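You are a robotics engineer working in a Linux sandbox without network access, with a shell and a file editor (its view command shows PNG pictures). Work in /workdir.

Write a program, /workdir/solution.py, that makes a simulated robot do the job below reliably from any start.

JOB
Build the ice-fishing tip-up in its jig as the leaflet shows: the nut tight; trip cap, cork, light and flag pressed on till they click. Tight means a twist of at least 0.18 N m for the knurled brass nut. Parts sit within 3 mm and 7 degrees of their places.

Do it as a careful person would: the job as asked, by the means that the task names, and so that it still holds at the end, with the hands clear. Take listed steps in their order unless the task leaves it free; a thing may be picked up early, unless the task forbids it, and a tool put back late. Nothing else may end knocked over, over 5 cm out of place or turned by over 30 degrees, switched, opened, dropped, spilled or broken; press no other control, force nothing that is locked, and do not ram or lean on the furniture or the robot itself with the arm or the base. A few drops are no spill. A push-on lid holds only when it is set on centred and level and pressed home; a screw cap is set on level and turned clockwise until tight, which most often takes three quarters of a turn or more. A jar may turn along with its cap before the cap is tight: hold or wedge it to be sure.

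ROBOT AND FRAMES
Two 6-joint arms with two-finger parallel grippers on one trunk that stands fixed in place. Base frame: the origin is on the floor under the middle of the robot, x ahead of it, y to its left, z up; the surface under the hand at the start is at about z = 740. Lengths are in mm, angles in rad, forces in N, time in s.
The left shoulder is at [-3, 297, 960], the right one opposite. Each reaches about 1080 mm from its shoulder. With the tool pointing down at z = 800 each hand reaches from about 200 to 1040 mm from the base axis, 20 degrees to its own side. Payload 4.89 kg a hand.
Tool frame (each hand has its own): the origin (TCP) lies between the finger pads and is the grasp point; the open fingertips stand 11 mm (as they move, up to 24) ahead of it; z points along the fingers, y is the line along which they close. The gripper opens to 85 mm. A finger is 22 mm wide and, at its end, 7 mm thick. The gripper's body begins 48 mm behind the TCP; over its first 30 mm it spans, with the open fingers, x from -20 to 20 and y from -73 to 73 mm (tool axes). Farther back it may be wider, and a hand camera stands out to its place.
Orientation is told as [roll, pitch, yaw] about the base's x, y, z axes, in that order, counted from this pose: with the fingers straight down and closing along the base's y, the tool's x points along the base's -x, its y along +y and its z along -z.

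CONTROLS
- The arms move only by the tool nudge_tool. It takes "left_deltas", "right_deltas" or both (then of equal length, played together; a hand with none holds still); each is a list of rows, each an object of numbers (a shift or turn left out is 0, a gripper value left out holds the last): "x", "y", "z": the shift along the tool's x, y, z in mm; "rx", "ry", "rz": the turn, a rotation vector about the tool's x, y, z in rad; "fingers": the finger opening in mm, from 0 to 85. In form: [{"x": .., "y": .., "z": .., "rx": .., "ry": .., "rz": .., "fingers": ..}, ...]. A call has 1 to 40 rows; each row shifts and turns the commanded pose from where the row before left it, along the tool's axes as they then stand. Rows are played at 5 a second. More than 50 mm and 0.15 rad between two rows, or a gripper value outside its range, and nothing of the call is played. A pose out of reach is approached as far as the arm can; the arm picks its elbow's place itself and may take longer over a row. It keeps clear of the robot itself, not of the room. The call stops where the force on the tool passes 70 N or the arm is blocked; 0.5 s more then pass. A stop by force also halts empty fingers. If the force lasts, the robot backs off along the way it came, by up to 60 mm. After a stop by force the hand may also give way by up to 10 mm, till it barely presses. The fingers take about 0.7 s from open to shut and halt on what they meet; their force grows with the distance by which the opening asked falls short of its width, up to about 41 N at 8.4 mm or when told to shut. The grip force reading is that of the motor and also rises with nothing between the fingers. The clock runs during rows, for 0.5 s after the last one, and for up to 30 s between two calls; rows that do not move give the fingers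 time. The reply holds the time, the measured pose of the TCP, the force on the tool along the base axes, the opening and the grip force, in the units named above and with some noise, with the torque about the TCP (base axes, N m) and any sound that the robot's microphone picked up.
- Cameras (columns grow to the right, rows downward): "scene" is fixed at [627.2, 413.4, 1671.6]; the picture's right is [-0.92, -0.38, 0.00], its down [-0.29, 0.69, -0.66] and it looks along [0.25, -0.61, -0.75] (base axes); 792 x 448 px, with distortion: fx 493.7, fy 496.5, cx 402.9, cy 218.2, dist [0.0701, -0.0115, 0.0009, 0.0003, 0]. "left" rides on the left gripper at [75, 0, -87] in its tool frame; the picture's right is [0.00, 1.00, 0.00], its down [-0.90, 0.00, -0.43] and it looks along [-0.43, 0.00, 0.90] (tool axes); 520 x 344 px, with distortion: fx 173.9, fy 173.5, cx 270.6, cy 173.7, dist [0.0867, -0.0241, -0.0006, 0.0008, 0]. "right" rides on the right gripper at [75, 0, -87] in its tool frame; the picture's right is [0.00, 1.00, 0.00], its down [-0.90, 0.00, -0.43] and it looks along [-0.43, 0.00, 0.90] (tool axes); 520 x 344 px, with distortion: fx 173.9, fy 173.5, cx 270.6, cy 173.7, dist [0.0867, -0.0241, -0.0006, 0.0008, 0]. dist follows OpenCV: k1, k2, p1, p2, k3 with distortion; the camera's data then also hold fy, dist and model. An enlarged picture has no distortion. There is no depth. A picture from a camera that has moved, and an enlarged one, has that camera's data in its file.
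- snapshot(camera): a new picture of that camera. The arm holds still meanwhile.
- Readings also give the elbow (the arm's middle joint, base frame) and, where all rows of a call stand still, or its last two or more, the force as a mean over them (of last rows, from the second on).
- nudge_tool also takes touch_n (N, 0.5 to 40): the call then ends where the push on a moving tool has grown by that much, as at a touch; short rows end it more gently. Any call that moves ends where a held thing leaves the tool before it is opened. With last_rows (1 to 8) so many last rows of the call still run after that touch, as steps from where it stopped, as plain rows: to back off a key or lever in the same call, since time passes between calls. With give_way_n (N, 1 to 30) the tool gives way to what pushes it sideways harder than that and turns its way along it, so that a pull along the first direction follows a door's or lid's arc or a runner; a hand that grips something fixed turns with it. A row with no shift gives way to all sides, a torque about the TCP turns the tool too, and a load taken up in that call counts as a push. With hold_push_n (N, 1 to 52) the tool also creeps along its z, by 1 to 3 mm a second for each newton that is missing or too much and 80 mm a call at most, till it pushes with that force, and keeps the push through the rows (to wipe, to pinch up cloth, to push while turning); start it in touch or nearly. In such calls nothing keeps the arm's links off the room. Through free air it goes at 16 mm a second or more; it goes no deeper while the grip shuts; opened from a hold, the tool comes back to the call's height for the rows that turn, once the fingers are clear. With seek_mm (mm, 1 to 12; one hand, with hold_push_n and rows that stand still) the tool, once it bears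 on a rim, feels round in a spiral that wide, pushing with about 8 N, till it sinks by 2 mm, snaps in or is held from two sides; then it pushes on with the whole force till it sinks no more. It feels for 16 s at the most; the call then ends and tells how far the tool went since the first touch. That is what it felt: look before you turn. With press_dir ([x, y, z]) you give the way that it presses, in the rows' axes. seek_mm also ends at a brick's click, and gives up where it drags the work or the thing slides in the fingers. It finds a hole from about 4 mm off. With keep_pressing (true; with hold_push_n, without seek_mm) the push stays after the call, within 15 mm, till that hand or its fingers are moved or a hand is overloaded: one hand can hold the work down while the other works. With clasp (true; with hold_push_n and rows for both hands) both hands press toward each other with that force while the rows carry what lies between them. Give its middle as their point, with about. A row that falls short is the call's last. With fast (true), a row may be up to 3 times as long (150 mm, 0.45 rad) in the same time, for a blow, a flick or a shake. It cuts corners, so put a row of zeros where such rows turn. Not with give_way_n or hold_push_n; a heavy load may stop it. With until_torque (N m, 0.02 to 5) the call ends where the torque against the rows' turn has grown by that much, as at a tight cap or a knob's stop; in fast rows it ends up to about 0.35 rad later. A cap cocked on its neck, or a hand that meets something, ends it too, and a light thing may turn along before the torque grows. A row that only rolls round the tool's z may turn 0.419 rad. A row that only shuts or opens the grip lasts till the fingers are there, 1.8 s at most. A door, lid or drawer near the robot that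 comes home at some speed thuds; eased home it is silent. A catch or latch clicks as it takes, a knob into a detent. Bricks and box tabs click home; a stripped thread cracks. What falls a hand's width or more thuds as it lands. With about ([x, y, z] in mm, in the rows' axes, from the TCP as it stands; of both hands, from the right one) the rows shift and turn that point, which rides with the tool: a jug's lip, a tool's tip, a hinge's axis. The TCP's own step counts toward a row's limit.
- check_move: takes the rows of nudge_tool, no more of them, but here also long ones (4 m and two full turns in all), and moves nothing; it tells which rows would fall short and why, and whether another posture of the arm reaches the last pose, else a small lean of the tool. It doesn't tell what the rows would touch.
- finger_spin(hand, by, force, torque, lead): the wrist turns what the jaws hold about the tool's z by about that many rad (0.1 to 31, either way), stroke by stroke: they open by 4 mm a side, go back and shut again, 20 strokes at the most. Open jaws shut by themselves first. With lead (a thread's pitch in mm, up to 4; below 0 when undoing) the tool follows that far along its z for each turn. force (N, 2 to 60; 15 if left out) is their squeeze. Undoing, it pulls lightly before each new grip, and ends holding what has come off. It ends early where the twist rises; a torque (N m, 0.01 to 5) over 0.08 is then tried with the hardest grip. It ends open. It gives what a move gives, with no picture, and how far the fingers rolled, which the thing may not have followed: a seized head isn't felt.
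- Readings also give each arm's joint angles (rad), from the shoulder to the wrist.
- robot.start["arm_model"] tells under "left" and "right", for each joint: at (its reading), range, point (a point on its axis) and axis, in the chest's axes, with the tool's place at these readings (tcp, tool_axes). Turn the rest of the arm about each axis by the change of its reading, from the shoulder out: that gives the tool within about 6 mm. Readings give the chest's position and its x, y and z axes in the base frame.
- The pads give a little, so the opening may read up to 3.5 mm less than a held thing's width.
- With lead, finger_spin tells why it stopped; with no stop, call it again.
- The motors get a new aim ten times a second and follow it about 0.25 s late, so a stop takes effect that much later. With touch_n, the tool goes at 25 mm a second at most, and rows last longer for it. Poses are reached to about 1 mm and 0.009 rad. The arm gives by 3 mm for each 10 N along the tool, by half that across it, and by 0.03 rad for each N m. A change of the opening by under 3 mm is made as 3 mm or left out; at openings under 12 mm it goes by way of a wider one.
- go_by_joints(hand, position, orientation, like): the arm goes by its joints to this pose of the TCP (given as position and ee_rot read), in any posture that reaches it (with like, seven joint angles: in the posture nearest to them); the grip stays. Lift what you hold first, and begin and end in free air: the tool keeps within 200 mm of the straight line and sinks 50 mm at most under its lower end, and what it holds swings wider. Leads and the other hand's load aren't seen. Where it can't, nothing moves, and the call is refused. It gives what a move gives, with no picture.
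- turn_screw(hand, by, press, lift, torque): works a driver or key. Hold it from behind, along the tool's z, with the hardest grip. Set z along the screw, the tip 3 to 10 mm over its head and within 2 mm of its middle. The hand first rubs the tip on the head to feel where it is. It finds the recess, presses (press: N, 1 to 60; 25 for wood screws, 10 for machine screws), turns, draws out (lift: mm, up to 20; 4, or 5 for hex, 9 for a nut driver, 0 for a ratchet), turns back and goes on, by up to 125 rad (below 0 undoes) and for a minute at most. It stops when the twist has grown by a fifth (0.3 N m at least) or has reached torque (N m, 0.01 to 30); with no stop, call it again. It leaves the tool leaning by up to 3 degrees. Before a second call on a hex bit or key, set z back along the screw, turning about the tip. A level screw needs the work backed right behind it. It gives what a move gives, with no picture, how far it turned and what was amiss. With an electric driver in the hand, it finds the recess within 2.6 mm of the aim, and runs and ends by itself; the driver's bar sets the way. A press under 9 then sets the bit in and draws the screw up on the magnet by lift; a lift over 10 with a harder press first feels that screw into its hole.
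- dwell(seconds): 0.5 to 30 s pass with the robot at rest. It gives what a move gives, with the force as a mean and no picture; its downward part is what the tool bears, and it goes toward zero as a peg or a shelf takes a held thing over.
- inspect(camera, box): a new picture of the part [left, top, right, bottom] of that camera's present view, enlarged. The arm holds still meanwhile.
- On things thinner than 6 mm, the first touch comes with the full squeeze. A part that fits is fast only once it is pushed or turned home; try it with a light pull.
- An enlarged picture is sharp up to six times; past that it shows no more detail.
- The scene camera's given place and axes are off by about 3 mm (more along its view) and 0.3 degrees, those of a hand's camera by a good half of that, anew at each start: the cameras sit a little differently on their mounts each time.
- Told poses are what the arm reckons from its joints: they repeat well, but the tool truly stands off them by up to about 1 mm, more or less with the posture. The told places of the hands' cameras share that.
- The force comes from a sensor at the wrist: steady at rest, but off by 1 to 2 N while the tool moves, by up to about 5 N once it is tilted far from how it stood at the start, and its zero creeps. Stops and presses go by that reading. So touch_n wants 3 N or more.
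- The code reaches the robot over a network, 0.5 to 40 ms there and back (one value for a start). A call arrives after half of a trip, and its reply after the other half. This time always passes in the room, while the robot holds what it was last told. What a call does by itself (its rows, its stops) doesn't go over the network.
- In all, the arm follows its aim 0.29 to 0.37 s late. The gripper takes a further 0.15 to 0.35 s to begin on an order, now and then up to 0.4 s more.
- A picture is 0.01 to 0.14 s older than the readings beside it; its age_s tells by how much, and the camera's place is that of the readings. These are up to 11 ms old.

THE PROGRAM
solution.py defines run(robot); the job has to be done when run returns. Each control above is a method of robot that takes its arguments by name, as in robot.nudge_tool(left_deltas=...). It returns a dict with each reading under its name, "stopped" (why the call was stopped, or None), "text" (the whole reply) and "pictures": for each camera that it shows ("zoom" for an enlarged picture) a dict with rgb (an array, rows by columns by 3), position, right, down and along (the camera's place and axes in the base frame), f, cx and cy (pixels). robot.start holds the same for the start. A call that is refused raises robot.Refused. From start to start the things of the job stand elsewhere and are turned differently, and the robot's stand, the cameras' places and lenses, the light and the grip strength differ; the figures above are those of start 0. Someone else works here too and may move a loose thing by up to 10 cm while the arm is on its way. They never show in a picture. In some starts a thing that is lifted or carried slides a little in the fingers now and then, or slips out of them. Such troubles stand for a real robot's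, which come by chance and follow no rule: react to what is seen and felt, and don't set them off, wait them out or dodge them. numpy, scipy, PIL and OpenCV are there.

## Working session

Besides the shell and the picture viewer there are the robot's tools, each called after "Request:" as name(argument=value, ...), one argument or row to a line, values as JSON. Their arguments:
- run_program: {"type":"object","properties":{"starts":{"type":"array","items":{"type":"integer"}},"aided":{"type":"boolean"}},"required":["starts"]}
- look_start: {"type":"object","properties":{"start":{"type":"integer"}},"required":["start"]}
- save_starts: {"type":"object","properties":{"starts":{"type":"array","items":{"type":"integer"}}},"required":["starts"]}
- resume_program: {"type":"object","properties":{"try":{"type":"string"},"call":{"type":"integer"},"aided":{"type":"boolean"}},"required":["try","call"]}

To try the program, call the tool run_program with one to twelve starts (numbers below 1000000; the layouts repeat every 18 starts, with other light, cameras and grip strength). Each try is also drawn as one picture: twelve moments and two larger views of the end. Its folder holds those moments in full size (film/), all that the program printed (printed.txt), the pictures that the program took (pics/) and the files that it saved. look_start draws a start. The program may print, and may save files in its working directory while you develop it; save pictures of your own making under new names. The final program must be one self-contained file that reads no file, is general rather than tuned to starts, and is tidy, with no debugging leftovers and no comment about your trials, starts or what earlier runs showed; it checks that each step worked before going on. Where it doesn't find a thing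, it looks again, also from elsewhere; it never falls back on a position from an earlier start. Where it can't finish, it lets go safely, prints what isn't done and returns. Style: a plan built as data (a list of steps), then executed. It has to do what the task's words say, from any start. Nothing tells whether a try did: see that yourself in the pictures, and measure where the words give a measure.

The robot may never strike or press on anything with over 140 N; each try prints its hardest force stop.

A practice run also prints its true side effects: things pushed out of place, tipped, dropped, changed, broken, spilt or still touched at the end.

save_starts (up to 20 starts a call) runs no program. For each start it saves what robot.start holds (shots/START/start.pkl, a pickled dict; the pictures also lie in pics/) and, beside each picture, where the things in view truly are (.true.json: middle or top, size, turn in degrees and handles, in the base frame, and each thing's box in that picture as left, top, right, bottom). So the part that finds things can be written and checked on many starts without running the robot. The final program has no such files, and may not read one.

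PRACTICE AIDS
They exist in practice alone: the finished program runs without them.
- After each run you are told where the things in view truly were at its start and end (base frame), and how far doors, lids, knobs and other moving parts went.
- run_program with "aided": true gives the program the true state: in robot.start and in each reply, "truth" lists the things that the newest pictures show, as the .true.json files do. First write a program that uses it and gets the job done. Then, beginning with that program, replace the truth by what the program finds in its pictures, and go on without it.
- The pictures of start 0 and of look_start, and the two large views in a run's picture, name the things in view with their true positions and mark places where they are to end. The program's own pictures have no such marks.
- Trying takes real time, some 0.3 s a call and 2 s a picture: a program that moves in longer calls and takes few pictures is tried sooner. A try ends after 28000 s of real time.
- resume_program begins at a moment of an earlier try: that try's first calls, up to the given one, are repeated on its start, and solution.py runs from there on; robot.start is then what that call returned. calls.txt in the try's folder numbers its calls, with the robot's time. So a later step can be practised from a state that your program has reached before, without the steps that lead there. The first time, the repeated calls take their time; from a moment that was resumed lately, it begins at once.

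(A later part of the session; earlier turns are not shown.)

```bash
cd /workdir && cat src/20_parts.py src/25_plan.py src/50_bench.py
```

```text
# ---------------------------------------------------------------------------
# The kit. A part's frame has its origin under the part and z up, as it is built in.
# ---------------------------------------------------------------------------

TABLE = 740.0
UPRIGHT, UPSIDE_DOWN, ON_SIDE = np.eye(4), turn(X, 180), turn(Y, 90)


@dataclass(frozen=True, eq=False)
class Rest:
    """A way of lying about: how the thing is tipped, after how many degrees it looks the same, and its support."""
    tipped: np.ndarray
    period: float = 360.0
    lift: float = 0.0


@dataclass(frozen=True, eq=False)
class Grip:
    """Where the pads meet a part. The frame's y is the closing line and its x runs along the part.

    A grip that doesn't build only serves to move the part. With a skew, the pads come at an angle and square it.
    """
    frame: np.ndarray
    width: float
    builds: bool = True
    skew: np.ndarray = None

    def squared(self, pose):
        """The part's pose once the fingers have shut."""
        return pose if self.skew is None else pose @ self.frame @ self.skew @ inverse(self.frame)


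@dataclass(frozen=True, eq=False)
class Thing:
    """Rests are in order of likelihood. It looks the same when turned about z by a multiple of period.

    Let go in one of its leanings, it tips over onto its next side.
    """
    name: str
    shape: Shape
    rests: tuple
    grips: tuple = ()
    period: int = 360
    reversible: bool = False
    leanings: tuple = ()

    def likes(self, pose, step=30):
        """The poses in which it would look just as in this one."""
        sides = [UPRIGHT] + [about(self.shape.middle, UPSIDE_DOWN)] * self.reversible
        return [pose @ turn(Z, yaw) @ side for side in sides for yaw in np.arange(0, 360, self.period or step)]

    def laid(self, rest):
        """Its pose in that rest, over the origin of a table's frame."""
        middle = carry(rest.tipped, self.shape.middle)
        return shift(-middle[0], -middle[1], rest.lift - carry(rest.tipped, self.shape.hull)[:, 2].min()) @ rest.tipped


def grips_round(z, diameter, step=15, builds=True, skew=None):
    return tuple(Grip(shift(z=z) @ turn(Z, a) @ turn(Y, -90), diameter, builds, skew) for a in range(0, 180, step))


def moving_grips(*sections):
    """Further grips for a round part that lies on its side, at some (z, diameter) sections."""
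    skews = [None] + [turn(Z, angle) for angle in (-40, -25, 25, 40)]
    return sum((grips_round(z, diameter, builds=False, skew=skew) for z, diameter in sections for skew in skews), ())


def grip_ends(length):
    return (Grip(shift(z=length / 2) @ turn(X, 90), length, builds=False),)


def ring(x, z, diameter, colour=None, bore=0.0):
    return Round((z - 0.05, z + 0.05), diameter, colour, bore, shift(x))


def stick(length, bridge, colour):
    """A stick along x with a half lap; bridge is the height range that is left in the middle."""
    return [Block((11.3, length / 2), 22, (0, 19.6), colour), Block((-11.3, -length / 2), 22, (0, 19.6), colour),
            Block(22.6, 22, bridge, colour), ring(0, bridge[0], 8.6), ring(0, bridge[1], 8.6)]


def stick_grips():
    """Grips for building, for a far reach at a slant, and shallow ones for turning a stick over."""
    places = (-27, 27, -60, 60, -90, 90)
    return (tuple(Grip(shift(x, 0, 10), 22.0, builds=abs(x) < 40) for x in places)
            + tuple(Grip(shift(x, 0, 17), 22.0, False, turn(X, roll)) for x in places for roll in (-21, -13, 13, 21))
            + tuple(Grip(shift(x, 0, 1), 22.0, builds=False) for x in places)
            + tuple(Grip(shift(x, y, 10) @ turn(X, 90), 20.0, builds=False) for x in places for y in (-8, 8)))


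def jig_solids():
    solids = [Block(70, 250, (0, 4.3), "wood"), Block(48, 48, (4.3, 28.2), "umber"), Block(16, 16, (28.15, 28.25))]
    for end in (-1, 1):
        solids.append(Block(40, (end * 98, end * 112), (4.3, 109.6), "wood"))
        solids += [Block((side * 11.5, side * 20), (end * 98, end * 112), (109.6, 120), "umber") for side in (-1, 1)]
    return solids


STICK_RESTS = (Rest(UPRIGHT), Rest(turn(X, 90)), Rest(turn(X, -90)), Rest(UPSIDE_DOWN))
STICK_LEANINGS = tuple(Rest(turn(X, roll)) for roll in (-36, 36, -126, 126))
WASHER_RESTS = (Rest(UPRIGHT, 0, lift=14), Rest(UPRIGHT, 0))
PEG_HOLES = {"green": -105.0, "white": -62.0, "red": 105.0}

JIG = Thing("jig", Shape(jig_solids(), 7), (Rest(UPRIGHT, 180),))
HOLDER = Thing("shaft holder", Shape([Block(200, 40, (0, 23.5), "wood")], 7), (Rest(UPRIGHT, 180),))
RACK = Thing("washer rack", Shape([Block(106, 24, (0, 3.5), "wood"), Block(106, (3, 7), (3.5, 14), "wood"),
                                   Block(106, (-7, -3), (3.5, 14), "wood")], 5), (Rest(UPRIGHT, 180),))
STAND_SHEET = Block(420, 3, (0, 305), "paper", shift(y=-94.5) @ turn(X, -29.1))
STAND = Thing("leaflet stand", Shape([Block(420, 192, (0, 1.5), "paper"), STAND_SHEET], 18), (Rest(UPRIGHT),))
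STAND_RIBS = Shape([Block(8, (-80, 0), (0, 200), pose=shift(x, 96) @ turn(X, 28)) for x in (-126, 126)], 12)

SHAFT = Thing("spool shaft", Shape([
    Block(15, 15, (0, 24), "brass"), Round((24, 28.7), 28, "brass"), Round((28.7, 127), 8, "steel"),
    Round((127, 157.5), 8, "steel"), Round((157.5, 158.5), (8, 6), "steel")], 3.5),
    (Rest(UPRIGHT, 0, lift=5), Rest(turn(Y, 94))), grips_round(140, 8) + grips_round(100, 8) + grips_round(55, 8), 90)
SPOOL = Thing("line spool", Shape([
    Round((0, 2.6), 58, "white", 9), Round((2.6, 19.3), 51.4), Round((19.3, 22), 58, "white"),
    Round((22, 35.7), 24, "white", 9)], 4),
    (Rest(UPRIGHT, 0), Rest(UPSIDE_DOWN, 0), Rest(ON_SIDE)), grips_round(29, 24) + grips_round(13, 58) + grip_ends(36), 0)
RED_WASHER = Thing("red drag washer", Shape([Round((0, 3.8), 28, "red", 9)], 2.5),
                   WASHER_RESTS, grips_round(3.8, 28), 0, reversible=True)
TUBE = Thing("black guide tube", Shape([Round((0, 35.7), 18, "black", 9)], 2.5),
             (Rest(UPRIGHT, 0), Rest(ON_SIDE, 180)), grips_round(26, 18) + grips_round(18, 18) + grip_ends(36), 0,
             reversible=True)
PALE_STICK = Thing("pale cross stick", Shape(stick(270, (0, 9.6), "pale"), 5),
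                   STICK_RESTS, stick_grips(), 180, leanings=STICK_LEANINGS)
ORANGE_STICK = Thing("orange flag stick", Shape(
    stick(250, (10, 19.6), "orange") + [ring(x, 19.65, 20, colour, 6.3) for colour, x in PEG_HOLES.items()], 5),
    STICK_RESTS, stick_grips(), leanings=STICK_LEANINGS)
STEEL_WASHER = Thing("steel top washer", Shape([Round((0, 3.8), 22, "steel", 9)], 2.5),
                     WASHER_RESTS, grips_round(3.8, 22), 0, reversible=True)
NUT = Thing("knurled brass nut", Shape([Round((0, 3.5), 18, "brass", 8), Round((3.5, 13.7), 27.7, "brass", 8)], 2.5),
            (Rest(UPRIGHT, 0), Rest(UPSIDE_DOWN, 0), Rest(ON_SIDE)),
            grips_round(9, 28) + grips_round(4.5, 28, builds=False) + grips_round(12.7, 28, builds=False), 0)
CAP = Thing("black trip cap", Shape([
    Round((0, 17.7), 16, "black"), Round((-34, 34), 3.2, "steel", pose=shift(z=14.4) @ ON_SIDE)], 2.5),
    (Rest(UPRIGHT, 180), Rest(UPSIDE_DOWN, 180), Rest(turn(X, 90))),
    tuple(Grip(shift(z=10) @ turn(Z, a) @ turn(Y, -90), 16.0) for a in (0, -15, 15)) + grip_ends(18)
    + (Grip(shift(z=14.4) @ turn(Z, 90) @ turn(Y, -90), 68.0, builds=False),
       Grip(shift(z=4) @ turn(Z, 90) @ turn(Y, -90), 16.0, builds=False)), 180)
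CORK = Thing("hook cork", Shape([Round((0, 14.2), 5.8, "pale"), Round((14.2, 35.8), (18.2, 20.5), "pale")], 2.5),
             (Rest(turn(Y, 86)), Rest(UPSIDE_DOWN, 0)),
             grips_round(30, 20) + moving_grips((39, 20), (24, 19.5), (6, 6), (-1, 6)) + grip_ends(36), 0)
LIGHT = Thing("green strike light", Shape([
    Round((0, 13.8), 5.7, "black"), Round((13.8, 32), 17.7, "black"), Round((32, 44), 16, "green"),
    Round((44, 49), (16, 8), "green")], 2.5), (Rest(turn(Y, 91)),),
    grips_round(30, 18) + moving_grips((47, 16), (39, 16), (28, 18), (19, 18), (6, 6), (-1, 6)) + grip_ends(49), 0)
FLAG = Thing("red signal flag", Shape([
    Round((0, 13.5), 5.7, "steel"), Round((13.5, 35.3), 20.6, "red"), Round((35.3, 113), 4.2, "white"),
    Round((113, 127.5), 12, "red"), Block((2, 50), 1, (65, 105), "red")], 3),
    (Rest(turn(Y, 92) @ turn(Z, 80)), Rest(turn(Y, 92) @ turn(Z, -80))),
    grips_round(30, 21, step=5) + moving_grips((24, 21), (6, 6), (120, 12)))
# ---------------------------------------------------------------------------
# The leaflet, step by step.
# ---------------------------------------------------------------------------

@dataclass(frozen=True, eq=False)
class Step:
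    """The part goes to seat, a pose in the frame of base. It first engages entry mm above that.

    It counts as seen there from a score of proof on.
    """
    part: Thing
    base: Thing
    seat: np.ndarray
    entry: float
    finish: str
    proof: float = 0.32

    def goal(self, bench):
        return bench.poses[self.base] @ self.seat


PLAN = [
    Step(SHAFT, JIG, shift(z=5), 24, "lay"),
    Step(SPOOL, SHAFT, shift(z=29.7), 129, "lay"),
    Step(RED_WASHER, SHAFT, shift(z=66), 93, "lay"),
    Step(TUBE, SHAFT, shift(z=70), 89, "lay"),
    Step(PALE_STICK, SHAFT, shift(z=106) @ turn(Z, 90), 53, "lay"),
    Step(ORANGE_STICK, SHAFT, shift(z=106) @ turn(Z, 180), 43, "lay"),
    Step(STEEL_WASHER, SHAFT, shift(z=126), 33, "lay", proof=0.7),
    Step(NUT, SHAFT, shift(z=130), 29, "screw"),
    Step(CAP, SHAFT, shift(z=149.5), 9, "press"),
    Step(CORK, ORANGE_STICK, shift(PEG_HOLES["white"], 0, 6), 14, "press"),
    Step(LIGHT, ORANGE_STICK, shift(PEG_HOLES["green"], 0, 6), 14, "press", proof=0.26),
    Step(FLAG, ORANGE_STICK, shift(PEG_HOLES["red"], 0, 6), 14, "press"),
]
# ---------------------------------------------------------------------------
# The bench: what stands where, how much room the arm has, and ways through the air.
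# ---------------------------------------------------------------------------

class Trouble(Exception):
    """Something that keeps a step from being done."""


class Bump(Trouble):
    """The arm has met something where free air was expected."""


@dataclass(frozen=True)
class Bench:
    """What is known to stand about, and tool poses that have led to trouble.

    Until all is found, floor keeps the arm high. Ghosts keep it out of places where a lost part may still be.
    """
    kinematics: Kinematics
    poses: dict = field(default_factory=dict)
    stands: tuple = ()
    mat: np.ndarray = None
    floor: float = TABLE
    failures: tuple = ()
    ghosts: tuple = ()

    def failed_at(self, tool):
        return sum(np.allclose(tool[:3, :3], failed[:3, :3], atol=0.3) and np.allclose(tool, failed, atol=12)
                   for failed in self.failures)

    def but(self, changes):
        """The bench as it would be with things moved, or taken away (None)."""
        poses = {thing: pose for thing, pose in {**self.poses, **changes}.items() if pose is not None}
        return replace(self, poses=poses)

    @cached_property
    def covers(self):
        return [(thing.shape, pose) for thing, pose in self.poses.items()] + [(STAND.shape, p) for p in self.stands]

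    @cached_property
    def obstacles(self):
        return self.covers + [(STAND_RIBS, pose) for pose in self.stands] + list(self.ghosts)

    @cached_property
    def boxes(self):
        """For all obstacles: the maps from the base frame to their bounding boxes, and the boxes' half sizes."""
        maps = np.array([inverse(pose @ shift(*shape.middle)) for shape, pose in self.obstacles]).reshape(-1, 4, 4)
        return maps, np.array([shape.half for shape, _ in self.obstacles]).reshape(-1, 3)

    def headroom(self, shape, pose):
        """Height of a shape over the table; beside the mat other things may lie."""
        corners = carry(pose, shape.hull)
        low = corners[:, 2].min() - self.floor
        if self.mat is not None and low < 60:
            low = (corners[:, 2] - 30 * (depth_in(self.mat, corners) < -30)).min() - self.floor
        return low

    def room_for(self, shape, pose, far):
        maps, halves = self.boxes
        relative = maps @ pose @ shift(*shape.middle)
        apart = (np.abs(relative[:, :3, 3]) - np.abs(relative[:, :3, :3]) @ shape.half - halves).max(axis=1)
        for i in np.argsort(apart):
            if far < max(apart[i], 0):
                break
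            far = gap((shape, pose), self.obstacles[i], far)
        return far

    def room_round(self, points, radius, far):
        """The room round balls of some radius."""
        maps, halves = self.boxes
        far = min(far + radius, points[:, 2].min() - self.floor - 10)
        local = maps[:, :3, :3] @ points.T + maps[:, :3, 3:]
        for i in np.flatnonzero((np.abs(local) < halves[:, :, None] + far).all(axis=1).any(axis=1)):
            shape = self.obstacles[i][0]
            far = shape.nearest(local[i].T + shape.middle, far)
        return far - radius

    def room(self, tool, opening, far=12.0):
        """The least gap round the arm at a pose; its bulkier parts count as nearer than they are."""
        fingers = fingers_shape(round(opening))
        if self.headroom(fingers, tool) < 0.8 or (far := self.room_for(fingers, tool, far)) <= 0:
            return -1.0
        far = min(self.headroom(GRIPPER_BODY, tool), self.room_for(GRIPPER_BODY, tool, far + 5)) - 5
        if far <= 0 or (joints := self.kinematics.joints(tool)) is None:
            return -1.0
        arm, wrist = self.kinematics.links(joints)
        far = GRIPPER_BODY.nearest(carry(inverse(tool), arm), far + ARM_RADIUS) - ARM_RADIUS
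        return min(self.room_round(arm, ARM_RADIUS + 3, far), self.room_round(wrist, WRIST_RADIUS + 5, far))

    def room_with(self, tool, opening, load, far=12.0):
        """The same with a load, which is a (shape, pose in the hand) pair or None."""
        far = self.room(tool, opening, far)
        if load is None or far <= 0:
            return far
        shape, pose = load[0], tool @ load[1]
        return self.room_for(shape, pose, min(far, self.headroom(shape, pose)))

    def arc(self, start, end, step):
        """Poses between two sets of joint angles, each a row apart."""
        count = 1
        while True:
            poses = [self.kinematics.pose(q) for q in np.linspace(start, end, count + 1)]
            if all(len(straight(a, b, step, step / 215)) == 1 for a, b in zip(poses, poses[1:])):
                return poses[1:]
            count += 1 + count // 4

    def detours(self, start, goal):
        """Chains of joint angles to go by: direct, ever higher and nearer to the base, then by way of a station."""
        kinematics, random = self.kinematics, np.random.default_rng(0)

        def raised(pose, up, inward, back=0.0):
            way = up * Z + inward * unit((kinematics.base - pose[:3, 3]) * (1, 1, 0))
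            return kinematics.joints(shift(*way) @ pose @ shift(z=-back), spare=5)

        yield []
        for up, inward in ((40, 0), (80, 20), (130, 50), (180, 90), (240, 140), (60, 80), (120, 160)):
            height = min(start[2, 3], goal[2, 3]) + up
            yield [raised(pose, max(0, height - pose[2, 3]), inward * (pose[2, 3] < height)) for pose in (start, goal)]
            yield [raised(start, up, inward), raised(goal, up, inward)]
        azimuth = heading(start[:3, 3] + goal[:3, 3] - 2 * kinematics.base)
        for _ in range(80):
            first, last = (raised(pose, *random.uniform(0, (200, 150, 80))) for pose in (start, goal))
            middle = kinematics.joints(self.station(azimuth, *random.uniform((550, 950), (750, 1150))))
            if first is not None and last is not None:
                yield [first, np.r_[middle[:5], first[5]], np.r_[middle[:5], last[5]], last]

    def route(self, start, joints, goal, opening, load=None):
        """Poses that lead from a pose with some joint readings to the goal, or None.

        Tight ways are a last resort and are gone slowly.
        """
        rooms = [self.room_with(pose, opening, load, 25) for pose in (start, goal)]
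        first, last = self.kinematics.joints(start, spare=-3), self.kinematics.joints(goal)
        if self.room(goal, opening) <= 0:
            return None
        first = joints if first is None else first
        first[5] += 2 * math.pi * round((joints[5] - first[5]) / (2 * math.pi))

        def is_free(pose, share):
            needed = min(22, *(room - 1 + 0.1 * np.linalg.norm((pose - end)[:3, 3]) for room, end in zip(rooms, (start, goal))))
            return self.room_with(pose, opening, load, 25) >= min(needed, share * needed)

        for share, step, count in ((1, 30, 40), (0.6, 20, 50), (0.3, 12, None)):
            for vias in itertools.islice(self.detours(start, goal), count):
                if all(via is not None for via in vias):
                    chain = [first, *vias, last]
                    poses = [pose for a, b in zip(chain, chain[1:]) for pose in self.arc(a, b, step)][:-1]
                    if all(is_free(pose, share) for pose in poses):
                        return poses + [goal]
        return None

    def station(self, azimuth, radius, height, tilt=0.0):
        """A tool pose in polar terms about the arm's base, tilted outward."""
        return (shift(*self.kinematics.base[:2], height) @ turn(Z, azimuth) @ shift(radius)
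                @ turn(Y, -tilt) @ FINGERS_DOWN)

    def area(self, beyond, radius):
        """Outline of the mat and a little beyond, within a radius of the arm's base."""
        points = grid_in(self.mat + beyond * unit(self.mat - self.mat.mean(axis=0)), 10, TABLE)
        return outline_of(points[np.linalg.norm((points - self.kinematics.base)[:, :2], axis=1) < radius])


def facing(point, azimuth, tilt, roll, distance, aside=10.0):
    """A tool pose that points at a spot from a distance, tilted toward an azimuth."""
    return shift(*point) @ turn(Z, azimuth) @ turn(Y, -tilt) @ turn(Z, roll) @ FINGERS_DOWN @ shift(-aside, 0, -distance)
```

```bash
cd /workdir && cat src/60_grasp.py src/30_sight.py
```

```text
# ---------------------------------------------------------------------------
# Grasps: one hold has to suit both the place where a part lies and the place where it goes.
# ---------------------------------------------------------------------------

HOVER = 60.0
ENTRY_GAP = 12.0
BITES = (16.0, 11.0, 7.5, 5.5, 4.0)
SLIDES = {slide: 0.09 * slide for slide in (0.0, 4.0, 7.0, 12.0, 20.0, 30.0, 42.0)}
DROPS = {0.0: 0.0, 2.0: 2.5, 4.0: 4.0}
LETTING_GO = 10.0
STEEPEST = 72.0
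SLACK, EASY, HARD = 0.4, 7.0, 16.0


@dataclass(frozen=True)
class Transfer:
    """A way to move a part. It is let go slide mm above its goal; come and leave point away from the two ends."""
    cost: float
    grip: Grip
    held: np.ndarray
    opening: float = None
    come: np.ndarray = None
    goal: np.ndarray = None
    slide: float = None
    leave: np.ndarray = None

    def tool_at(self, pose, back=0.0):
        """The tool's pose for taking the part from a pose, or that far before it."""
        tool = self.grip.squared(pose) @ inverse(self.held)
        return shift(*self.come * back) @ tool if back else tool


def strain(kinematics, tool):
    """Cost of a tool pose for its slant and for the arm's stretch; infinite out of reach."""
    joints = kinematics.joints(tool, spare=6)
    slant = angle_between(tool[:3, 2], -Z)
    if joints is None or slant > STEEPEST:
        return math.inf
    return (slant / 50) ** 3 + 2 * max(0, 0.7 - joints[2]) + 0.1 * abs(joints[5]) + 4 * max(0, abs(joints[5]) - 2.8)


def cramp(room):
    """Cost of having little room."""
    return math.inf if room < 0.8 else 0.08 * max(0, 7 - room) ** 2


def underside(thing, pose):
    return carry(pose, thing.shape.hull)[:, 2].min()


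def holds(part, pose, grips, upright_tool):
    """The grips, tool poses and own costs with which a part can be taken."""
    floors = {TABLE, underside(part, pose)} if underside(part, pose) > TABLE + 2.5 else {TABLE}
    for grip in grips:
        frame = grip.squared(pose) @ grip.frame
        askew = abs(90 - angle_between(frame[:3, 1], Z))
        if askew > 32:
            continue
        lever = max(0, np.linalg.norm((frame[:3, 3] - carry(pose, part.shape.middle))[:2]) - 30)
        awkward = askew / 12 + lever / 60 + 0.6 * (grip.width < 7 or grip.width > 30) + 1.5 * (grip.width > 60)
        awkward += 0 if grip.skew is None else 0.6 + 2 * np.linalg.norm(turn_of(grip.skew))
        plumb = math.degrees(math.atan2(-frame[2, 0], -frame[2, 2]))
        lowest = frame[2, 3] - 1.0 - (grip.width / 2 + 16) * math.sin(math.radians(askew))
        bites = {min(bite, (lowest - floor) / math.cos(math.radians(askew))) for bite in BITES for floor in floors}
        for tilt, bite, corner in itertools.product([0] if upright_tool else np.arange(-60, 61, 7.5), bites, (7, 0)):
            sine, cosine = math.sin(math.radians(tilt)), math.cos(math.radians(tilt))
            aside = corner * sine
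            inset = (bite - (PAD_WIDTH / 2 - abs(aside)) * abs(sine)) / cosine
            if inset > 2.2 and (corner or abs(tilt) > 35):
                tool = frame @ turn(Y, plumb + tilt) @ shift(aside, 0, inset - fingertip(grip.width))
                for roll in (0, 180):
                    yield grip, tool @ turn(Z, roll), awkward + 8 / min(bite, 12) + 3 / min(inset, 6) - 1.15


class Planner:
    """Best-first search for a transfer; the costly checks of room are made last."""

    def __init__(self, bench, part, goal, step=None):
        self.bench, self.part = bench.but({part: None}), part
        self.goals, self.step, self.known = part.likes(goal, 30 if step else 15), step, {}
        self.entry, self.socketed = step.entry if step else 20.0, False

    def way_out(self, tool, opening, pose, loaded):
        """Cost and direction of the best straight way between a tool pose at the part and free air."""
        fingers = fingers_shape(round(opening))
        ways = [(math.inf, None)]
        for extra, direction in [(0, Z)] + [(0.3, -tool[:3, 2])] * (not (loaded and self.socketed)):
            room = 8.0
            for distance in (HOVER, 10, 22, 38):
                there = shift(*direction * distance)
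                room = min(room, self.bench.room(there @ tool, opening, room))
                if room > 0:
                    room = min(room, 2 * gap((fingers, there @ tool), (self.part.shape, pose), room))
                if room > 0 and loaded and distance > 30:
                    room = self.bench.room_for(self.part.shape, there @ pose, room)
                if room <= 0:
                    break
            ways.append((extra + cramp(room), direction))
            if ways[-1][0] < 0.3:
                break
        return min(ways, key=lambda way: way[0])

    def taking(self, transfer, pose):
        """The transfer with its way in, and the cost of that added."""
        tool, width = transfer.tool_at(pose), transfer.grip.width
        best = replace(transfer, cost=math.inf)
        if transfer.grip.skew is not None and self.bench.room_for(self.part.shape, transfer.grip.squared(pose), 1) < -1:
            return best
        for extra, spare in zip((0, 0.8), (16, 9) if transfer.grip.skew is None else (30, 18)):
            room = 2 * gap((fingers_shape(round(width + spare)), tool), (self.part.shape, pose), 3.5)
            for opening in (width + spare, width):
                room = self.bench.room(tool, opening, room) if room > 0 else room
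            cost = cramp(room)
            if transfer.cost + extra + cost < best.cost:
                way, come = self.way_out(tool, width + spare, pose, loaded=True)
                if (cost := transfer.cost + extra + max(cost, way)) < best.cost:
                    best = replace(transfer, cost=cost, opening=width + spare, come=come)
        return best

    def putting(self, transfer):
        """The transfer with its best goal, and the cost of that added. Holds that differ by a symmetry share it."""
        held = transfer.held
        key = transfer.grip.width, (np.round(held[:3, 0 if self.part.period else 2:] * 20) + 0.0).tobytes()
            self.known[key] = self.best_release(transfer)
        cost, tool, slide, leave = self.known[key]
        return replace(transfer, cost=transfer.cost + cost, goal=tool @ held, slide=slide, leave=leave)

    def best_release(self, transfer):
        best = math.inf, UPRIGHT, None, None
        held, width = (self.part.shape, transfer.held), transfer.grip.width
        if gap((fingers_shape(round(width + 5)), UPRIGHT), held, 1) < 1 or gap((GRIPPER_BODY, UPRIGHT), held, 6) < 6:
            return best
        kinematics, tools = self.bench.kinematics, [goal @ inverse(transfer.held) for goal in self.goals]
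        strains = [strain(kinematics, shift(z=self.entry + ENTRY_GAP) @ tool) for tool in tools]
        for i in np.argsort(strains):
            if strains[i] >= best[0] - SLACK:
                break
            for cost, slide, leave in self.releases(tools[i], transfer, best[0] - strains[i]):
                if strains[i] + cost < best[0]:
                    best = strains[i] + cost, tools[i], slide, leave
        return best

    def releases(self, tool, transfer, limit):
        """Cost, slide and way out for letting go at or above a tool pose."""
        width = transfer.grip.width
        slides = DROPS if self.step is None else SLIDES if self.step.finish == "lay" else {0.0: 0.0}
        for slide, extra in slides.items():
            if extra >= limit or slide > max(0, self.entry - 15):
                return
            room = self.bench.room(shift(z=slide) @ tool, width + LETTING_GO, 7)
            for height in np.linspace(slide, self.entry + ENTRY_GAP, 4):
                if extra + cramp(room) < limit:
                    room = self.bench.room(shift(z=height) @ tool, width, room)
            if extra + cramp(room) < limit:
                way, leave = self.way_out(shift(z=slide) @ tool, width + LETTING_GO, tool @ transfer.held, loaded=False)
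                cost = extra + max(way, cramp(room))
                limit = min(limit, cost)
                yield cost, slide, leave

    def search(self, pose, limit=HARD):
        """About the cheapest transfer from a pose, or None."""
        upright_tool = bool(self.step) and self.step.finish == "screw"
        self.socketed = pose[2, 2] > 0.9 and self.bench.room_for(self.part.shape, pose, 1) < -2.5
        ups = np.array([goal[2, :3] for goal in self.goals])
        grips, heap = [grip for grip in self.part.grips if grip.builds or not self.step], []
        for grip, tool, cost in holds(self.part, pose, grips, upright_tool):
            held = inverse(tool) @ grip.squared(pose)
            slant = math.degrees(math.acos(min(1, (-ups @ held[2, :3]).max())))
            if slant < (5 if upright_tool else STEEPEST):
                cost += strain(self.bench.kinematics, tool) + 1.5 * self.bench.failed_at(tool)
                heap.append((cost + (slant / 50) ** 3, len(heap), Transfer(cost, grip, held)))
        heapq.heapify(heap)
        while heap and heap[0][0] < limit:
            _, number, transfer = heapq.heappop(heap)
            if transfer.come is not None:
                return transfer
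            if transfer.goal is None:
                transfer = self.putting(transfer)
                heapq.heappush(heap, (transfer.cost - SLACK / 2, number, transfer))
            else:
                transfer = self.taking(transfer, pose)
                heapq.heappush(heap, (transfer.cost - SLACK, number, transfer))
        return None


def free_spots(benches, part, rest):
    """Poses for putting a part down within easy reach, with much room on all of the benches; best first."""
    bench, cell = benches[0], 4.0
    corner = bench.mat.min(axis=0) - 100

    def cells(points):
        return np.moveaxis(np.clip((points[..., :2] - corner) / cell, 0, 499).astype(int), -1, 0)

    free = np.zeros((500, 500), np.uint8)
    cv2.fillConvexPoly(free, cells(bench.mat)[::-1].T.astype(np.int32), 1)
    for shape, pose in (cover for b in benches for cover in b.but({part: None}).covers):
        for solid in shape.solids:
            cv2.fillConvexPoly(free, cells(outline_of(carry(pose @ solid.pose, solid.hull())))[::-1].T.astype(np.int32), 0)
    room = cv2.distanceTransform(free, cv2.DIST_L2, 5) * cell
    spots = grid_in(bench.mat, 15, TABLE)
    far = np.linalg.norm((spots - bench.kinematics.base)[:, :2], axis=1)
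    remote = 0.2 * np.maximum(0, np.abs(far - 680) - 70) + 0.02 * np.linalg.norm(spots - bench.poses[part][:3, 3], axis=1)
    ranked = []
    for yaw in spaced(0, rest.period, 30):
        pose = turn(Z, yaw) @ part.laid(rest)
        least = room[tuple(cells(spots[:, None] + carry(pose, part.shape.cloud[::9])))].min(axis=1)
        merit = np.where(least > 14, np.minimum(least, 55) - remote, -np.inf)
        for _ in range(2 if rest.period else 6):
            if merit[best := merit.argmax()] > -np.inf:
                ranked.append((merit[best], shift(*spots[best]) @ pose))
                merit[np.linalg.norm(spots - spots[best], axis=1) < 90] = -np.inf
    return [pose for _, pose in sorted(ranked, key=lambda entry: -entry[0])]


def foreseen(bench, step):
    """The bench with the steps before this one done."""
    for earlier in PLAN[:PLAN.index(step)]:
        bench = bench.but({earlier.part: earlier.goal(bench)})
    return bench


def building(bench, step):
    return Planner(bench, step.part, step.goal(bench), step)


def staging(bench, step, later):
    """A transfer that puts a part down where it is easy to build in on the later bench, or at least rights it a bit."""
    part, pose = step.part, bench.poses[step.part]
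    onward, righting = building(later, step), []

    def wrongness(pose):
        """Degrees from upright, and a share of those by which its top points away from the arm."""
        lean = angle_between(pose[:3, 2], Z)
        away = angle_between(pose[:3, 2] * (1, 1, 0), (bench.kinematics.base - pose[:3, 3]) * (1, 1, 0))
        return lean + 0.2 * away * (15 < lean < 165)

    def first_transfer(options):
        transfers = (Planner(bench, part, spot).search(pose) for _, spot in sorted(options, key=lambda option: option[0]))
        return next(filter(None, transfers), None)

    for rest in part.rests + part.leanings:
        if rest.lift or angle_between(rest.tipped[2, :3], pose[2, :3]) > 135 and not part.reversible:
            continue
        options = []
        for spot in free_spots([bench, later], part, rest):
            if rest in part.rests and (follow := onward.search(spot, EASY)):
                options.append((round(follow.cost), spot))
            elif wrongness(spot) < wrongness(pose) - 10:
                righting.append((round(wrongness(spot) / 10), spot))
        if transfer := first_transfer(options):
            return transfer
    return first_transfer(righting)
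# ---------------------------------------------------------------------------
# Sight: match the shapes to pictures, first by colour and then by edges.
# ---------------------------------------------------------------------------

# Colours from lit to shaded: log lightness, log red / green and log green / blue, less those of the mat.
SWATCHES = {
    "mat": [(0.15, 0.02, -0.02), (-0.6, -0.05, 0.06)],
    "black": [(-0.25, 0.21, -0.17), (-1.1, 0.2, -0.1), (-2.2, 0.15, 0.15), (-1.5, 0.55, 0.1)],
    "brass": [(0.38, 0.31, 0.05), (-0.1, 0.42, 0.5), (-0.7, 0.53, 1.4)],
    "green": [(0.1, -0.25, 0.3), (-0.1, -0.6, 0.42), (-0.5, -1.0, 0.65), (-1.3, -0.5, 0.8)],
    "orange": [(0.3, 0.55, 0.03), (0.0, 0.85, 0.05), (-0.5, 0.88, 0.65), (-0.8, 0.93, 1.4)],
    "pale": [(0.48, 0.3, 0.0), (0.2, 0.37, 0.06), (-0.3, 0.4, 0.22)],
    "paper": [(0.65, 0.23, -0.13), (0.15, 0.29, -0.06), (-0.5, 0.33, 0.03), (-1.2, 0.42, 0.2)],
    "red": [(0.08, 0.8, -0.13), (-0.25, 1.25, -0.06), (-0.85, 1.65, 0.22)],
    "steel": [(0.55, 0.2, -0.17), (0.0, 0.22, -0.15), (-0.4, 0.42, 0.15)],
    "umber": [(0.1, 0.42, 0.02), (-0.8, 0.58, 0.34), (-1.3, 0.68, 0.65)],
    "white": [(0.65, 0.23, -0.13), (0.15, 0.25, -0.08), (-0.3, 0.27, -0.03)],
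    "wood": [(0.25, 0.57, 0.03), (-0.2, 0.72, 0.29), (-0.6, 0.82, 0.65), (-1.0, 0.9, 1.3)],
}
SWATCH_SPREAD = np.array([0.3, 0.13, 0.13], np.float32)
COLOURS = list(SWATCHES)


def bilinear(image, uv):
    return cv2.remap(image, uv.astype(np.float32), None, cv2.INTER_LINEAR, borderMode=cv2.BORDER_REPLICATE)


@lru_cache(maxsize=None)
def likeness_table():
    """How much each tint of a 64-step cube is like each colour, from 0 to 1."""
    cube = np.stack(np.meshgrid(*[np.arange(64, dtype=np.float32)] * 3, indexing="ij"), axis=-1).reshape(-1, 3)
    tints = (cube * (0.06, 0.05, 0.05) + (-2.5, -1.3, -0.9)) / SWATCH_SPREAD
    slack = 1 + 0.8 * np.clip(-0.5 - tints[:, 0] * SWATCH_SPREAD[0], 0, 1.5)
    table = []
    for colour, swatches in SWATCHES.items():
        nodes = np.array(swatches) / SWATCH_SPREAD
        squares = [((tints - a - np.outer(np.clip((tints - a) @ (b - a) / ((b - a) @ (b - a)), 0, 1), b - a)) ** 2).sum(axis=1)
< truncated lines 291-308 >
...property
    def eye(self):
        return self.camera[:3, 3]

    def local(self, points):
        return (points - self.eye) @ self.camera[:3, :3]

    def project(self, points):
        local = self.local(points)
        return local[..., :2] / np.maximum(local[..., 2:], 1.0) * self.focal + self.centre

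    def inside(self, uv, border=1):
        return ((uv >= border) & (uv <= self.size - 1 - border)).all(axis=-1)

    def sees(self, points, border=1):
        seen = self.inside(self.project(points), border)
        for shape, pose in [self.fingers] + self.covers:
            back = inverse(pose)
            seen[seen] = ~shape.hides(carry(back, points[seen]), carry(back, self.eye))
        return seen

    @cached_property
    def smooth(self):
        """A picture in which equal contrasts count alike in light and shade."""
        return cv2.GaussianBlur(np.log(self.rgb.astype(np.float32) + 40), (0, 0), 1.0)

    @cached_property
    def tints(self):
        """Each pixel's place in the likeness table; the mat serves as the grey card."""
        red, green, blue = cv2.split(np.log(cv2.GaussianBlur(self.rgb, (0, 0), 0.7).astype(np.float32) + 12))
        tint = np.dstack([(red + green + blue) / 3, red - green, green - blue])
        greenish = tint[((tint > (4.0, -0.4, 0.05)) & (tint < (5.4, -0.08, 0.4))).all(axis=2)]
        mat = (4.93, -0.19, 0.18)
        if len(greenish) > 0.04 * red.size:
            mat = np.percentile(greenish[::7, 0], 70), *np.median(greenish[::7, 1:], axis=0)
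        cell = np.clip(np.rint((tint - mat - (-2.5, -1.3, -0.9)) / (0.06, 0.05, 0.05)), 0, 63).astype(np.int32)
        return cell @ np.array([4096, 64, 1], np.int32)

    def likeness(self, colour):
        return likeness_table()[COLOURS.index(colour)][self.tints]

    def accounted_for(self):
        """Pixels that show the fingers or a known thing."""
        masks = {}
        for shape, pose in [self.fingers] + self.covers:
            for solid in shape.solids:
                corners = carry(pose @ solid.pose, solid.hull())
                if (self.local(corners)[:, 2] > 10).any():
                    outline = cv2.convexHull(np.clip(self.project(corners), -2e4, 2e4).astype(np.int32))
                    colour = None if solid is STAND_SHEET else solid.colour
                    mask = masks.setdefault(colour, np.zeros(self.rgb.shape[:2], np.uint8))
                    cv2.fillConvexPoly(mask, outline, 1)
        return np.logical_or.reduce([(cv2.dilate(mask, np.ones((5, 5))) > 0) & (colour is None or self.likeness(colour) > 0.2)
                                     for colour, mask in masks.items()])

    def evidence(self, colours):
        """For each colour and pixel, from -1 (something else) to 1 (that colour), with a rim of zeros."""
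        known = self.accounted_for()
        maps = np.array([np.where(known, 0, 2 * self.likeness(colour) - 1) for colour in colours], np.float32)
        return np.pad(maps, ((0, 0), (1, 1), (1, 1)))


class Template:
    """Coloured points on the skin of a thing in a given pose, for trying at many places."""

    DIRECTIONS = np.array([Z] + [carry(turn(Z, a) @ turn(Y, slant), Z) for slant in (20, 42, 66) for a in range(0, 360, 30)])

    def __init__(self, shape, pose, count=300):
        points, normals, _ = shape.skin
        paint = np.full(len(points), "", "U8")
        for solid, local in zip(shape.solids, shape.local):
            paint[solid.distance(carry(local, points)) < 0.2] = solid.colour or ""
        shown = np.array([np.clip(normals @ d - 0.15, 0, 0.7) * ~shape.hides(points + 0.3 * normals, 1e4 * d)
                          for d in self.DIRECTIONS @ pose[:3, :3]], np.float32)
        keep = np.random.default_rng(0).permutation(np.flatnonzero((paint != "") & (shown.mean(axis=0) > 0.03)))
        self.colours, which, sizes = np.unique(paint[keep], return_inverse=True, return_counts=True)
        rank = np.cumsum(np.eye(len(sizes))[which], axis=0)[np.arange(len(which)), which]
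        order = np.argsort(rank / np.sqrt(sizes[which]))[:count]
        self.points, self.shown, self.which = carry(pose, points[keep[order]]), shown[:, keep[order]], which[order]
        self.middle = carry(pose, shape.middle)
        tops = np.flatnonzero((self.shown[0] > 0.5) & (self.which == np.argmax(sizes)))
        crowding = (np.linalg.norm(self.points[tops, None] - self.points[tops], axis=2) < 3 * shape.step).sum(axis=1)
        self.anchor = tops[np.argmax(crowding)]

    def score(self, sights, places, count=None):
        """Summed evidence, and the weight of the points that tell anything, for places (x, y, yaw in rad)."""
        points, which = self.points[:count].T.astype(np.float32), self.which[:count]
        feet = np.column_stack([places[:, :2], np.full(len(places), TABLE)])
        turns = Rotation.from_rotvec(np.outer(places[:, 2], Z)).as_matrix().reshape(-1, 3, 3)
        total, weight = np.zeros((2, len(places)))
        for view, evidence in sights:
            slack = view.focal * np.linalg.norm(points, axis=0).max() / np.maximum(view.local(feet)[:, 2:], 50)
            near = np.flatnonzero(view.inside(view.project(feet), -slack))
            for some in np.array_split(near, 1 + len(near) * len(which) // 200_000):
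                axes = (view.camera[:3, :3].T @ turns[some]).astype(np.float32)
                local = axes @ points + view.local(feet[some]).astype(np.float32)[:, :, None]
                towards = np.einsum("mi,mij->mj", view.eye - feet[some] - self.middle, turns[some])
                shown = self.shown[np.argmax(towards @ self.DIRECTIONS.T, axis=1), :count] / len(which)
                depth = np.maximum(local[:, 2], 1) / view.focal
                u, v = (np.clip(local[:, i] / depth + view.centre[i] + 1.5, 0, view.size[i] + 1).astype(int) for i in (0, 1))
                values = evidence[which, v, u]
                total[some] += (shown * values).sum(axis=1)
                weight[some] += (shown * (values != 0)).sum(axis=1)
        return total, weight


def colour_matches(views, thing, rest, area, count=4):
    """Distinct poses in an area (a convex outline) at which the thing's colours fit best."""
    template, step = Template(thing.shape, thing.laid(rest)), thing.shape.step
    sights = [(view, view.evidence(template.colours)) for view in views]
    anchor = template.points[template.anchor]
    seeds = grid_in(area, step, TABLE + anchor[2])
    lit = np.zeros(len(seeds), bool)
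    for view, evidence in sights:
        u, v = np.clip(view.project(seeds) + 1.5, 0, view.size + 1).astype(int).T
        lit |= evidence[template.which[template.anchor], v, u] > 0
    yaws = np.radians(spaced(0, rest.period, min(15, math.degrees(step / thing.shape.radius))))
    if not lit.any():
        return []
    places = np.vstack([np.column_stack([seeds[lit, :2] - carry(turn(Z, math.degrees(yaw)), anchor)[:2], np.full(lit.sum(), yaw)])
                        for yaw in yaws])
    for points, kept in ((20, 12000), (70, 3000), (None, 3000)):
        total, weight = template.score(sights, places, points)
        places = places[np.argsort(-total / np.sqrt(weight + 0.2))[:kept]]
    matches = []
    while len(places) and len(matches) < count:
        x, y, yaw = places[0]
        matches.append(shift(x, y, TABLE) @ turn(Z, math.degrees(yaw)) @ thing.laid(rest))
        turned = np.abs(np.sin((places[:, 2] - yaw) * 180 / max(rest.period, 1))) > 0.2
        places = places[turned | (np.hypot(places[:, 0] - x, places[:, 1] - y) > max(12, 0.2 * thing.shape.radius))]
    return matches


def colour_support(views, shape, pose):
    """From -1 to 1: how well the pictures show the shape's colours at that pose; little in sight counts little."""
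    foot = shift(*carry(pose, shape.middle)[:2], TABLE)
    template = Template(shape, inverse(foot) @ pose)
    total, weight = template.score([(v, v.evidence(template.colours)) for v in views], np.array([[*foot[:2, 3], 0]]))
    return float(total[0] / (weight[0] + 0.06))


def mat_outline(views, centre, radius):
    """Convex outline of the work mat, as far as it lies within a radius."""
    cells = np.stack(np.meshgrid(*[np.arange(c - radius, c + radius, 8.0) for c in centre[:2]], [TABLE]), axis=-1)[:, :, 0]
    votes = np.zeros(cells.shape[:2], np.float32)
    for view in views:
        uv = view.project(cells)
        votes += view.inside(uv) * (bilinear(view.likeness("mat"), uv) > 0.7)
    green = (votes > 0) & (np.linalg.norm(cells[..., :2] - centre[:2], axis=2) < radius)
    _, labels = cv2.connectedComponents(cv2.morphologyEx(green.astype(np.uint8), cv2.MORPH_OPEN, np.ones((5, 5))))
    largest = labels == 1 + np.argmax(np.bincount(labels.ravel(), minlength=2)[1:])
    return outline_of(cells[largest]) if largest.any() else None


def edge_matches(view, shape, pose, reach):
    """For the shape's edges: points, picture normals, distances (mm) to the picture's edges, strengths."""
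    points, tangents = shape.edges(carry(inverse(pose), view.eye))
    points, tangents = carry(pose, points), tangents @ pose[:3, :3].T
    seen = view.sees(points, 3)
    points, tangents = points[seen], tangents[seen]
    if len(points) < 5:
        return None
    uv = view.project(points)
    along = unit(view.project(points + 0.1 * tangents) - uv)
    normals = along[:, ::-1] * (1, -1)
    scale = view.local(points)[:, 2] / view.focal
    span = max(2.0, reach / np.median(scale))
    pitch = max(0.5, span / 24)
    offsets = np.arange(-round(span / pitch) - 2, round(span / pitch) + 3) * pitch
    lines = uv[:, None] + offsets[:, None] * normals[:, None]
    profile = sum(bilinear(view.smooth, lines + k * along[:, None]) for k in (-1.5, 0, 1.5)) / 3
    slope = np.linalg.norm(profile[:, 2:] - profile[:, :-2], axis=2) / min(2 * pitch, 3)
    left, middle, right = slope[:, :-2], slope[:, 1:-1], slope[:, 2:]
    offsets = offsets[2:-2]
    merit = np.where((middle >= left) & (middle > right), np.sqrt(middle), 0) * np.exp(-(offsets / span) ** 2)
    at = np.arange(len(points)), merit.argmax(axis=1)
    bend = np.minimum(left[at] - 2 * middle[at] + right[at], -1e-9)
    found = offsets[at[1]] + pitch * np.clip((left[at] - right[at]) / (2 * bend), -0.5, 0.5)
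    strength = np.where(merit[at] > 0, np.clip((middle[at] - 0.012) / 0.06, 0, 1), 0)
    return points, normals, found * scale, strength, span * np.median(scale)


def edge_gradients(view, points, normals):
    """Direction (base frame) in which moving each point moves it along its picture normal."""
    local = view.local(points)
    return np.column_stack([normals, -(normals * local[:, :2]).sum(axis=1) / local[:, 2]]) @ view.camera[:3, :3].T


def twisted(pose, point, twist):
    return shift(*twist[:3]) @ about(point, turn(np.degrees(twist[3:6]))) @ pose


def robust_step(rows, gaps, trust, reach, stiffness, moved):
    """Least squares that lets go of stray matches and keeps near the first guess."""
    step = np.zeros(len(moved))
    for tolerance in (1.0, 0.6, 0.4, 0.3):
        weight = trust / (1 + ((gaps - rows @ step) / (tolerance * reach)) ** 2) ** 2
        step = np.linalg.solve(rows.T @ (rows * weight[:, None]) + stiffness, rows.T @ (gaps * weight) - stiffness @ moved)
    return step


def fit_edges(views, shape, pose, give, within=4.0, axes=np.eye(3)):
    """Move a pose till the shape's edges lie on the pictures' edges.

    give tells how far it may plausibly be off along (mm) and about (degrees) the three axes.
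    """
    both = np.kron(np.eye(2), axes)
    stiffness = both @ np.diag(1 / np.r_[give[:3], np.radians(give[3:])] ** 2) @ both.T
    moved = np.zeros(6)
    for reach in np.geomspace(within, 0.6, 2 + round(2.8 * math.log(within / 0.6))):
        middle = carry(pose, shape.middle)
        matches = [(v, m) for v in views if (m := edge_matches(v, shape, pose, reach))]
        if not matches:
            break
        rows, gaps, trust, spans = [], [], [], []
        for view, (points, normals, gap, strength, span) in matches:
            gradient = edge_gradients(view, points, normals)
            rows.append(np.hstack([gradient, np.cross(points - middle, gradient)]))
            gaps.append(gap)
            trust.append(strength / (0.5 + 0.5 * span) ** 2)
            spans.append(np.full(len(gap), span))
        rows, gaps, trust, spans = (np.concatenate(a) for a in (rows, gaps, trust, spans))
        step = robust_step(rows, gaps, trust, spans, stiffness, moved)
        moved += step
        pose = twisted(pose, middle, step)
    return pose


def edge_support(views, shape, pose, ways=()):
    """Share of the shape's edges that the pictures bear out; with ways, the least share among edges across each."""
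    matches = [(view, match) for view in views if (match := edge_matches(view, shape, pose, 1.0))]
    if not matches:
        return 0.0
    hits = np.concatenate([strength * (np.abs(gap) < 0.5 * span) for _, (_, _, gap, strength, span) in matches])
    gradients = np.vstack([unit(edge_gradients(view, *match[:2])) for view, match in matches])
    weights = [np.ones(len(hits))] + [(gradients @ way) ** 4 for way in ways]
    return float(min((hits @ weight + 0.5) / (weight.sum() + 1) for weight in weights))


def seen_shift(view, shape, pose, other):
    """How far (mm) the shape's edges move in the picture between two poses."""
    points = shape.edges(carry(inverse(pose), view.eye))[0]
    before, after = carry(pose, points), carry(other, points)
    moves = (view.project(after) - view.project(before)) * view.local(before)[:, 2:] / view.focal
    return math.sqrt((moves ** 2).sum(axis=1) @ view.sees(before) / max(1, view.sees(before).sum()))


def fit_mount(views, shape, pose, mount):
    """Fit a standing thing's pose together with the camera's place on the tool; views need several wrist turns."""
    stiffness = np.diag(1 / np.r_[10, 10, 0.3, np.radians([0.05, 0.05, 3]), 2, 2, 2, np.radians([0.25] * 3)] ** 2)
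    moved = np.zeros(12)
    for reach in (5, 4, 3, 3, 2, 2, 1.5, 1.5, 1, 1, 0.7, 0.7):
        middle = carry(pose, shape.middle)
        rows, gaps, trust = [], [], []
        for view in views:
            view.camera = view.tool @ mount
            if match := edge_matches(view, shape, pose, reach):
                points, normals, gap, strength, _ = match
                gradient = edge_gradients(view, points, normals)
                own = -gradient @ view.camera[:3, :3]
                rows.append(np.hstack([gradient, np.cross(points - middle, gradient), own, np.cross(view.local(points), own)]))
                gaps.append(gap)
                trust.append(strength)
        rows, gaps, trust = (np.concatenate(a) for a in (rows, gaps, trust))
        step = robust_step(rows, gaps, trust, reach, stiffness, moved)
        moved += step
        pose, mount = twisted(pose, middle, step), mount @ shift(*step[6:9]) @ turn(np.degrees(step[9:]))
    return pose, mount
```

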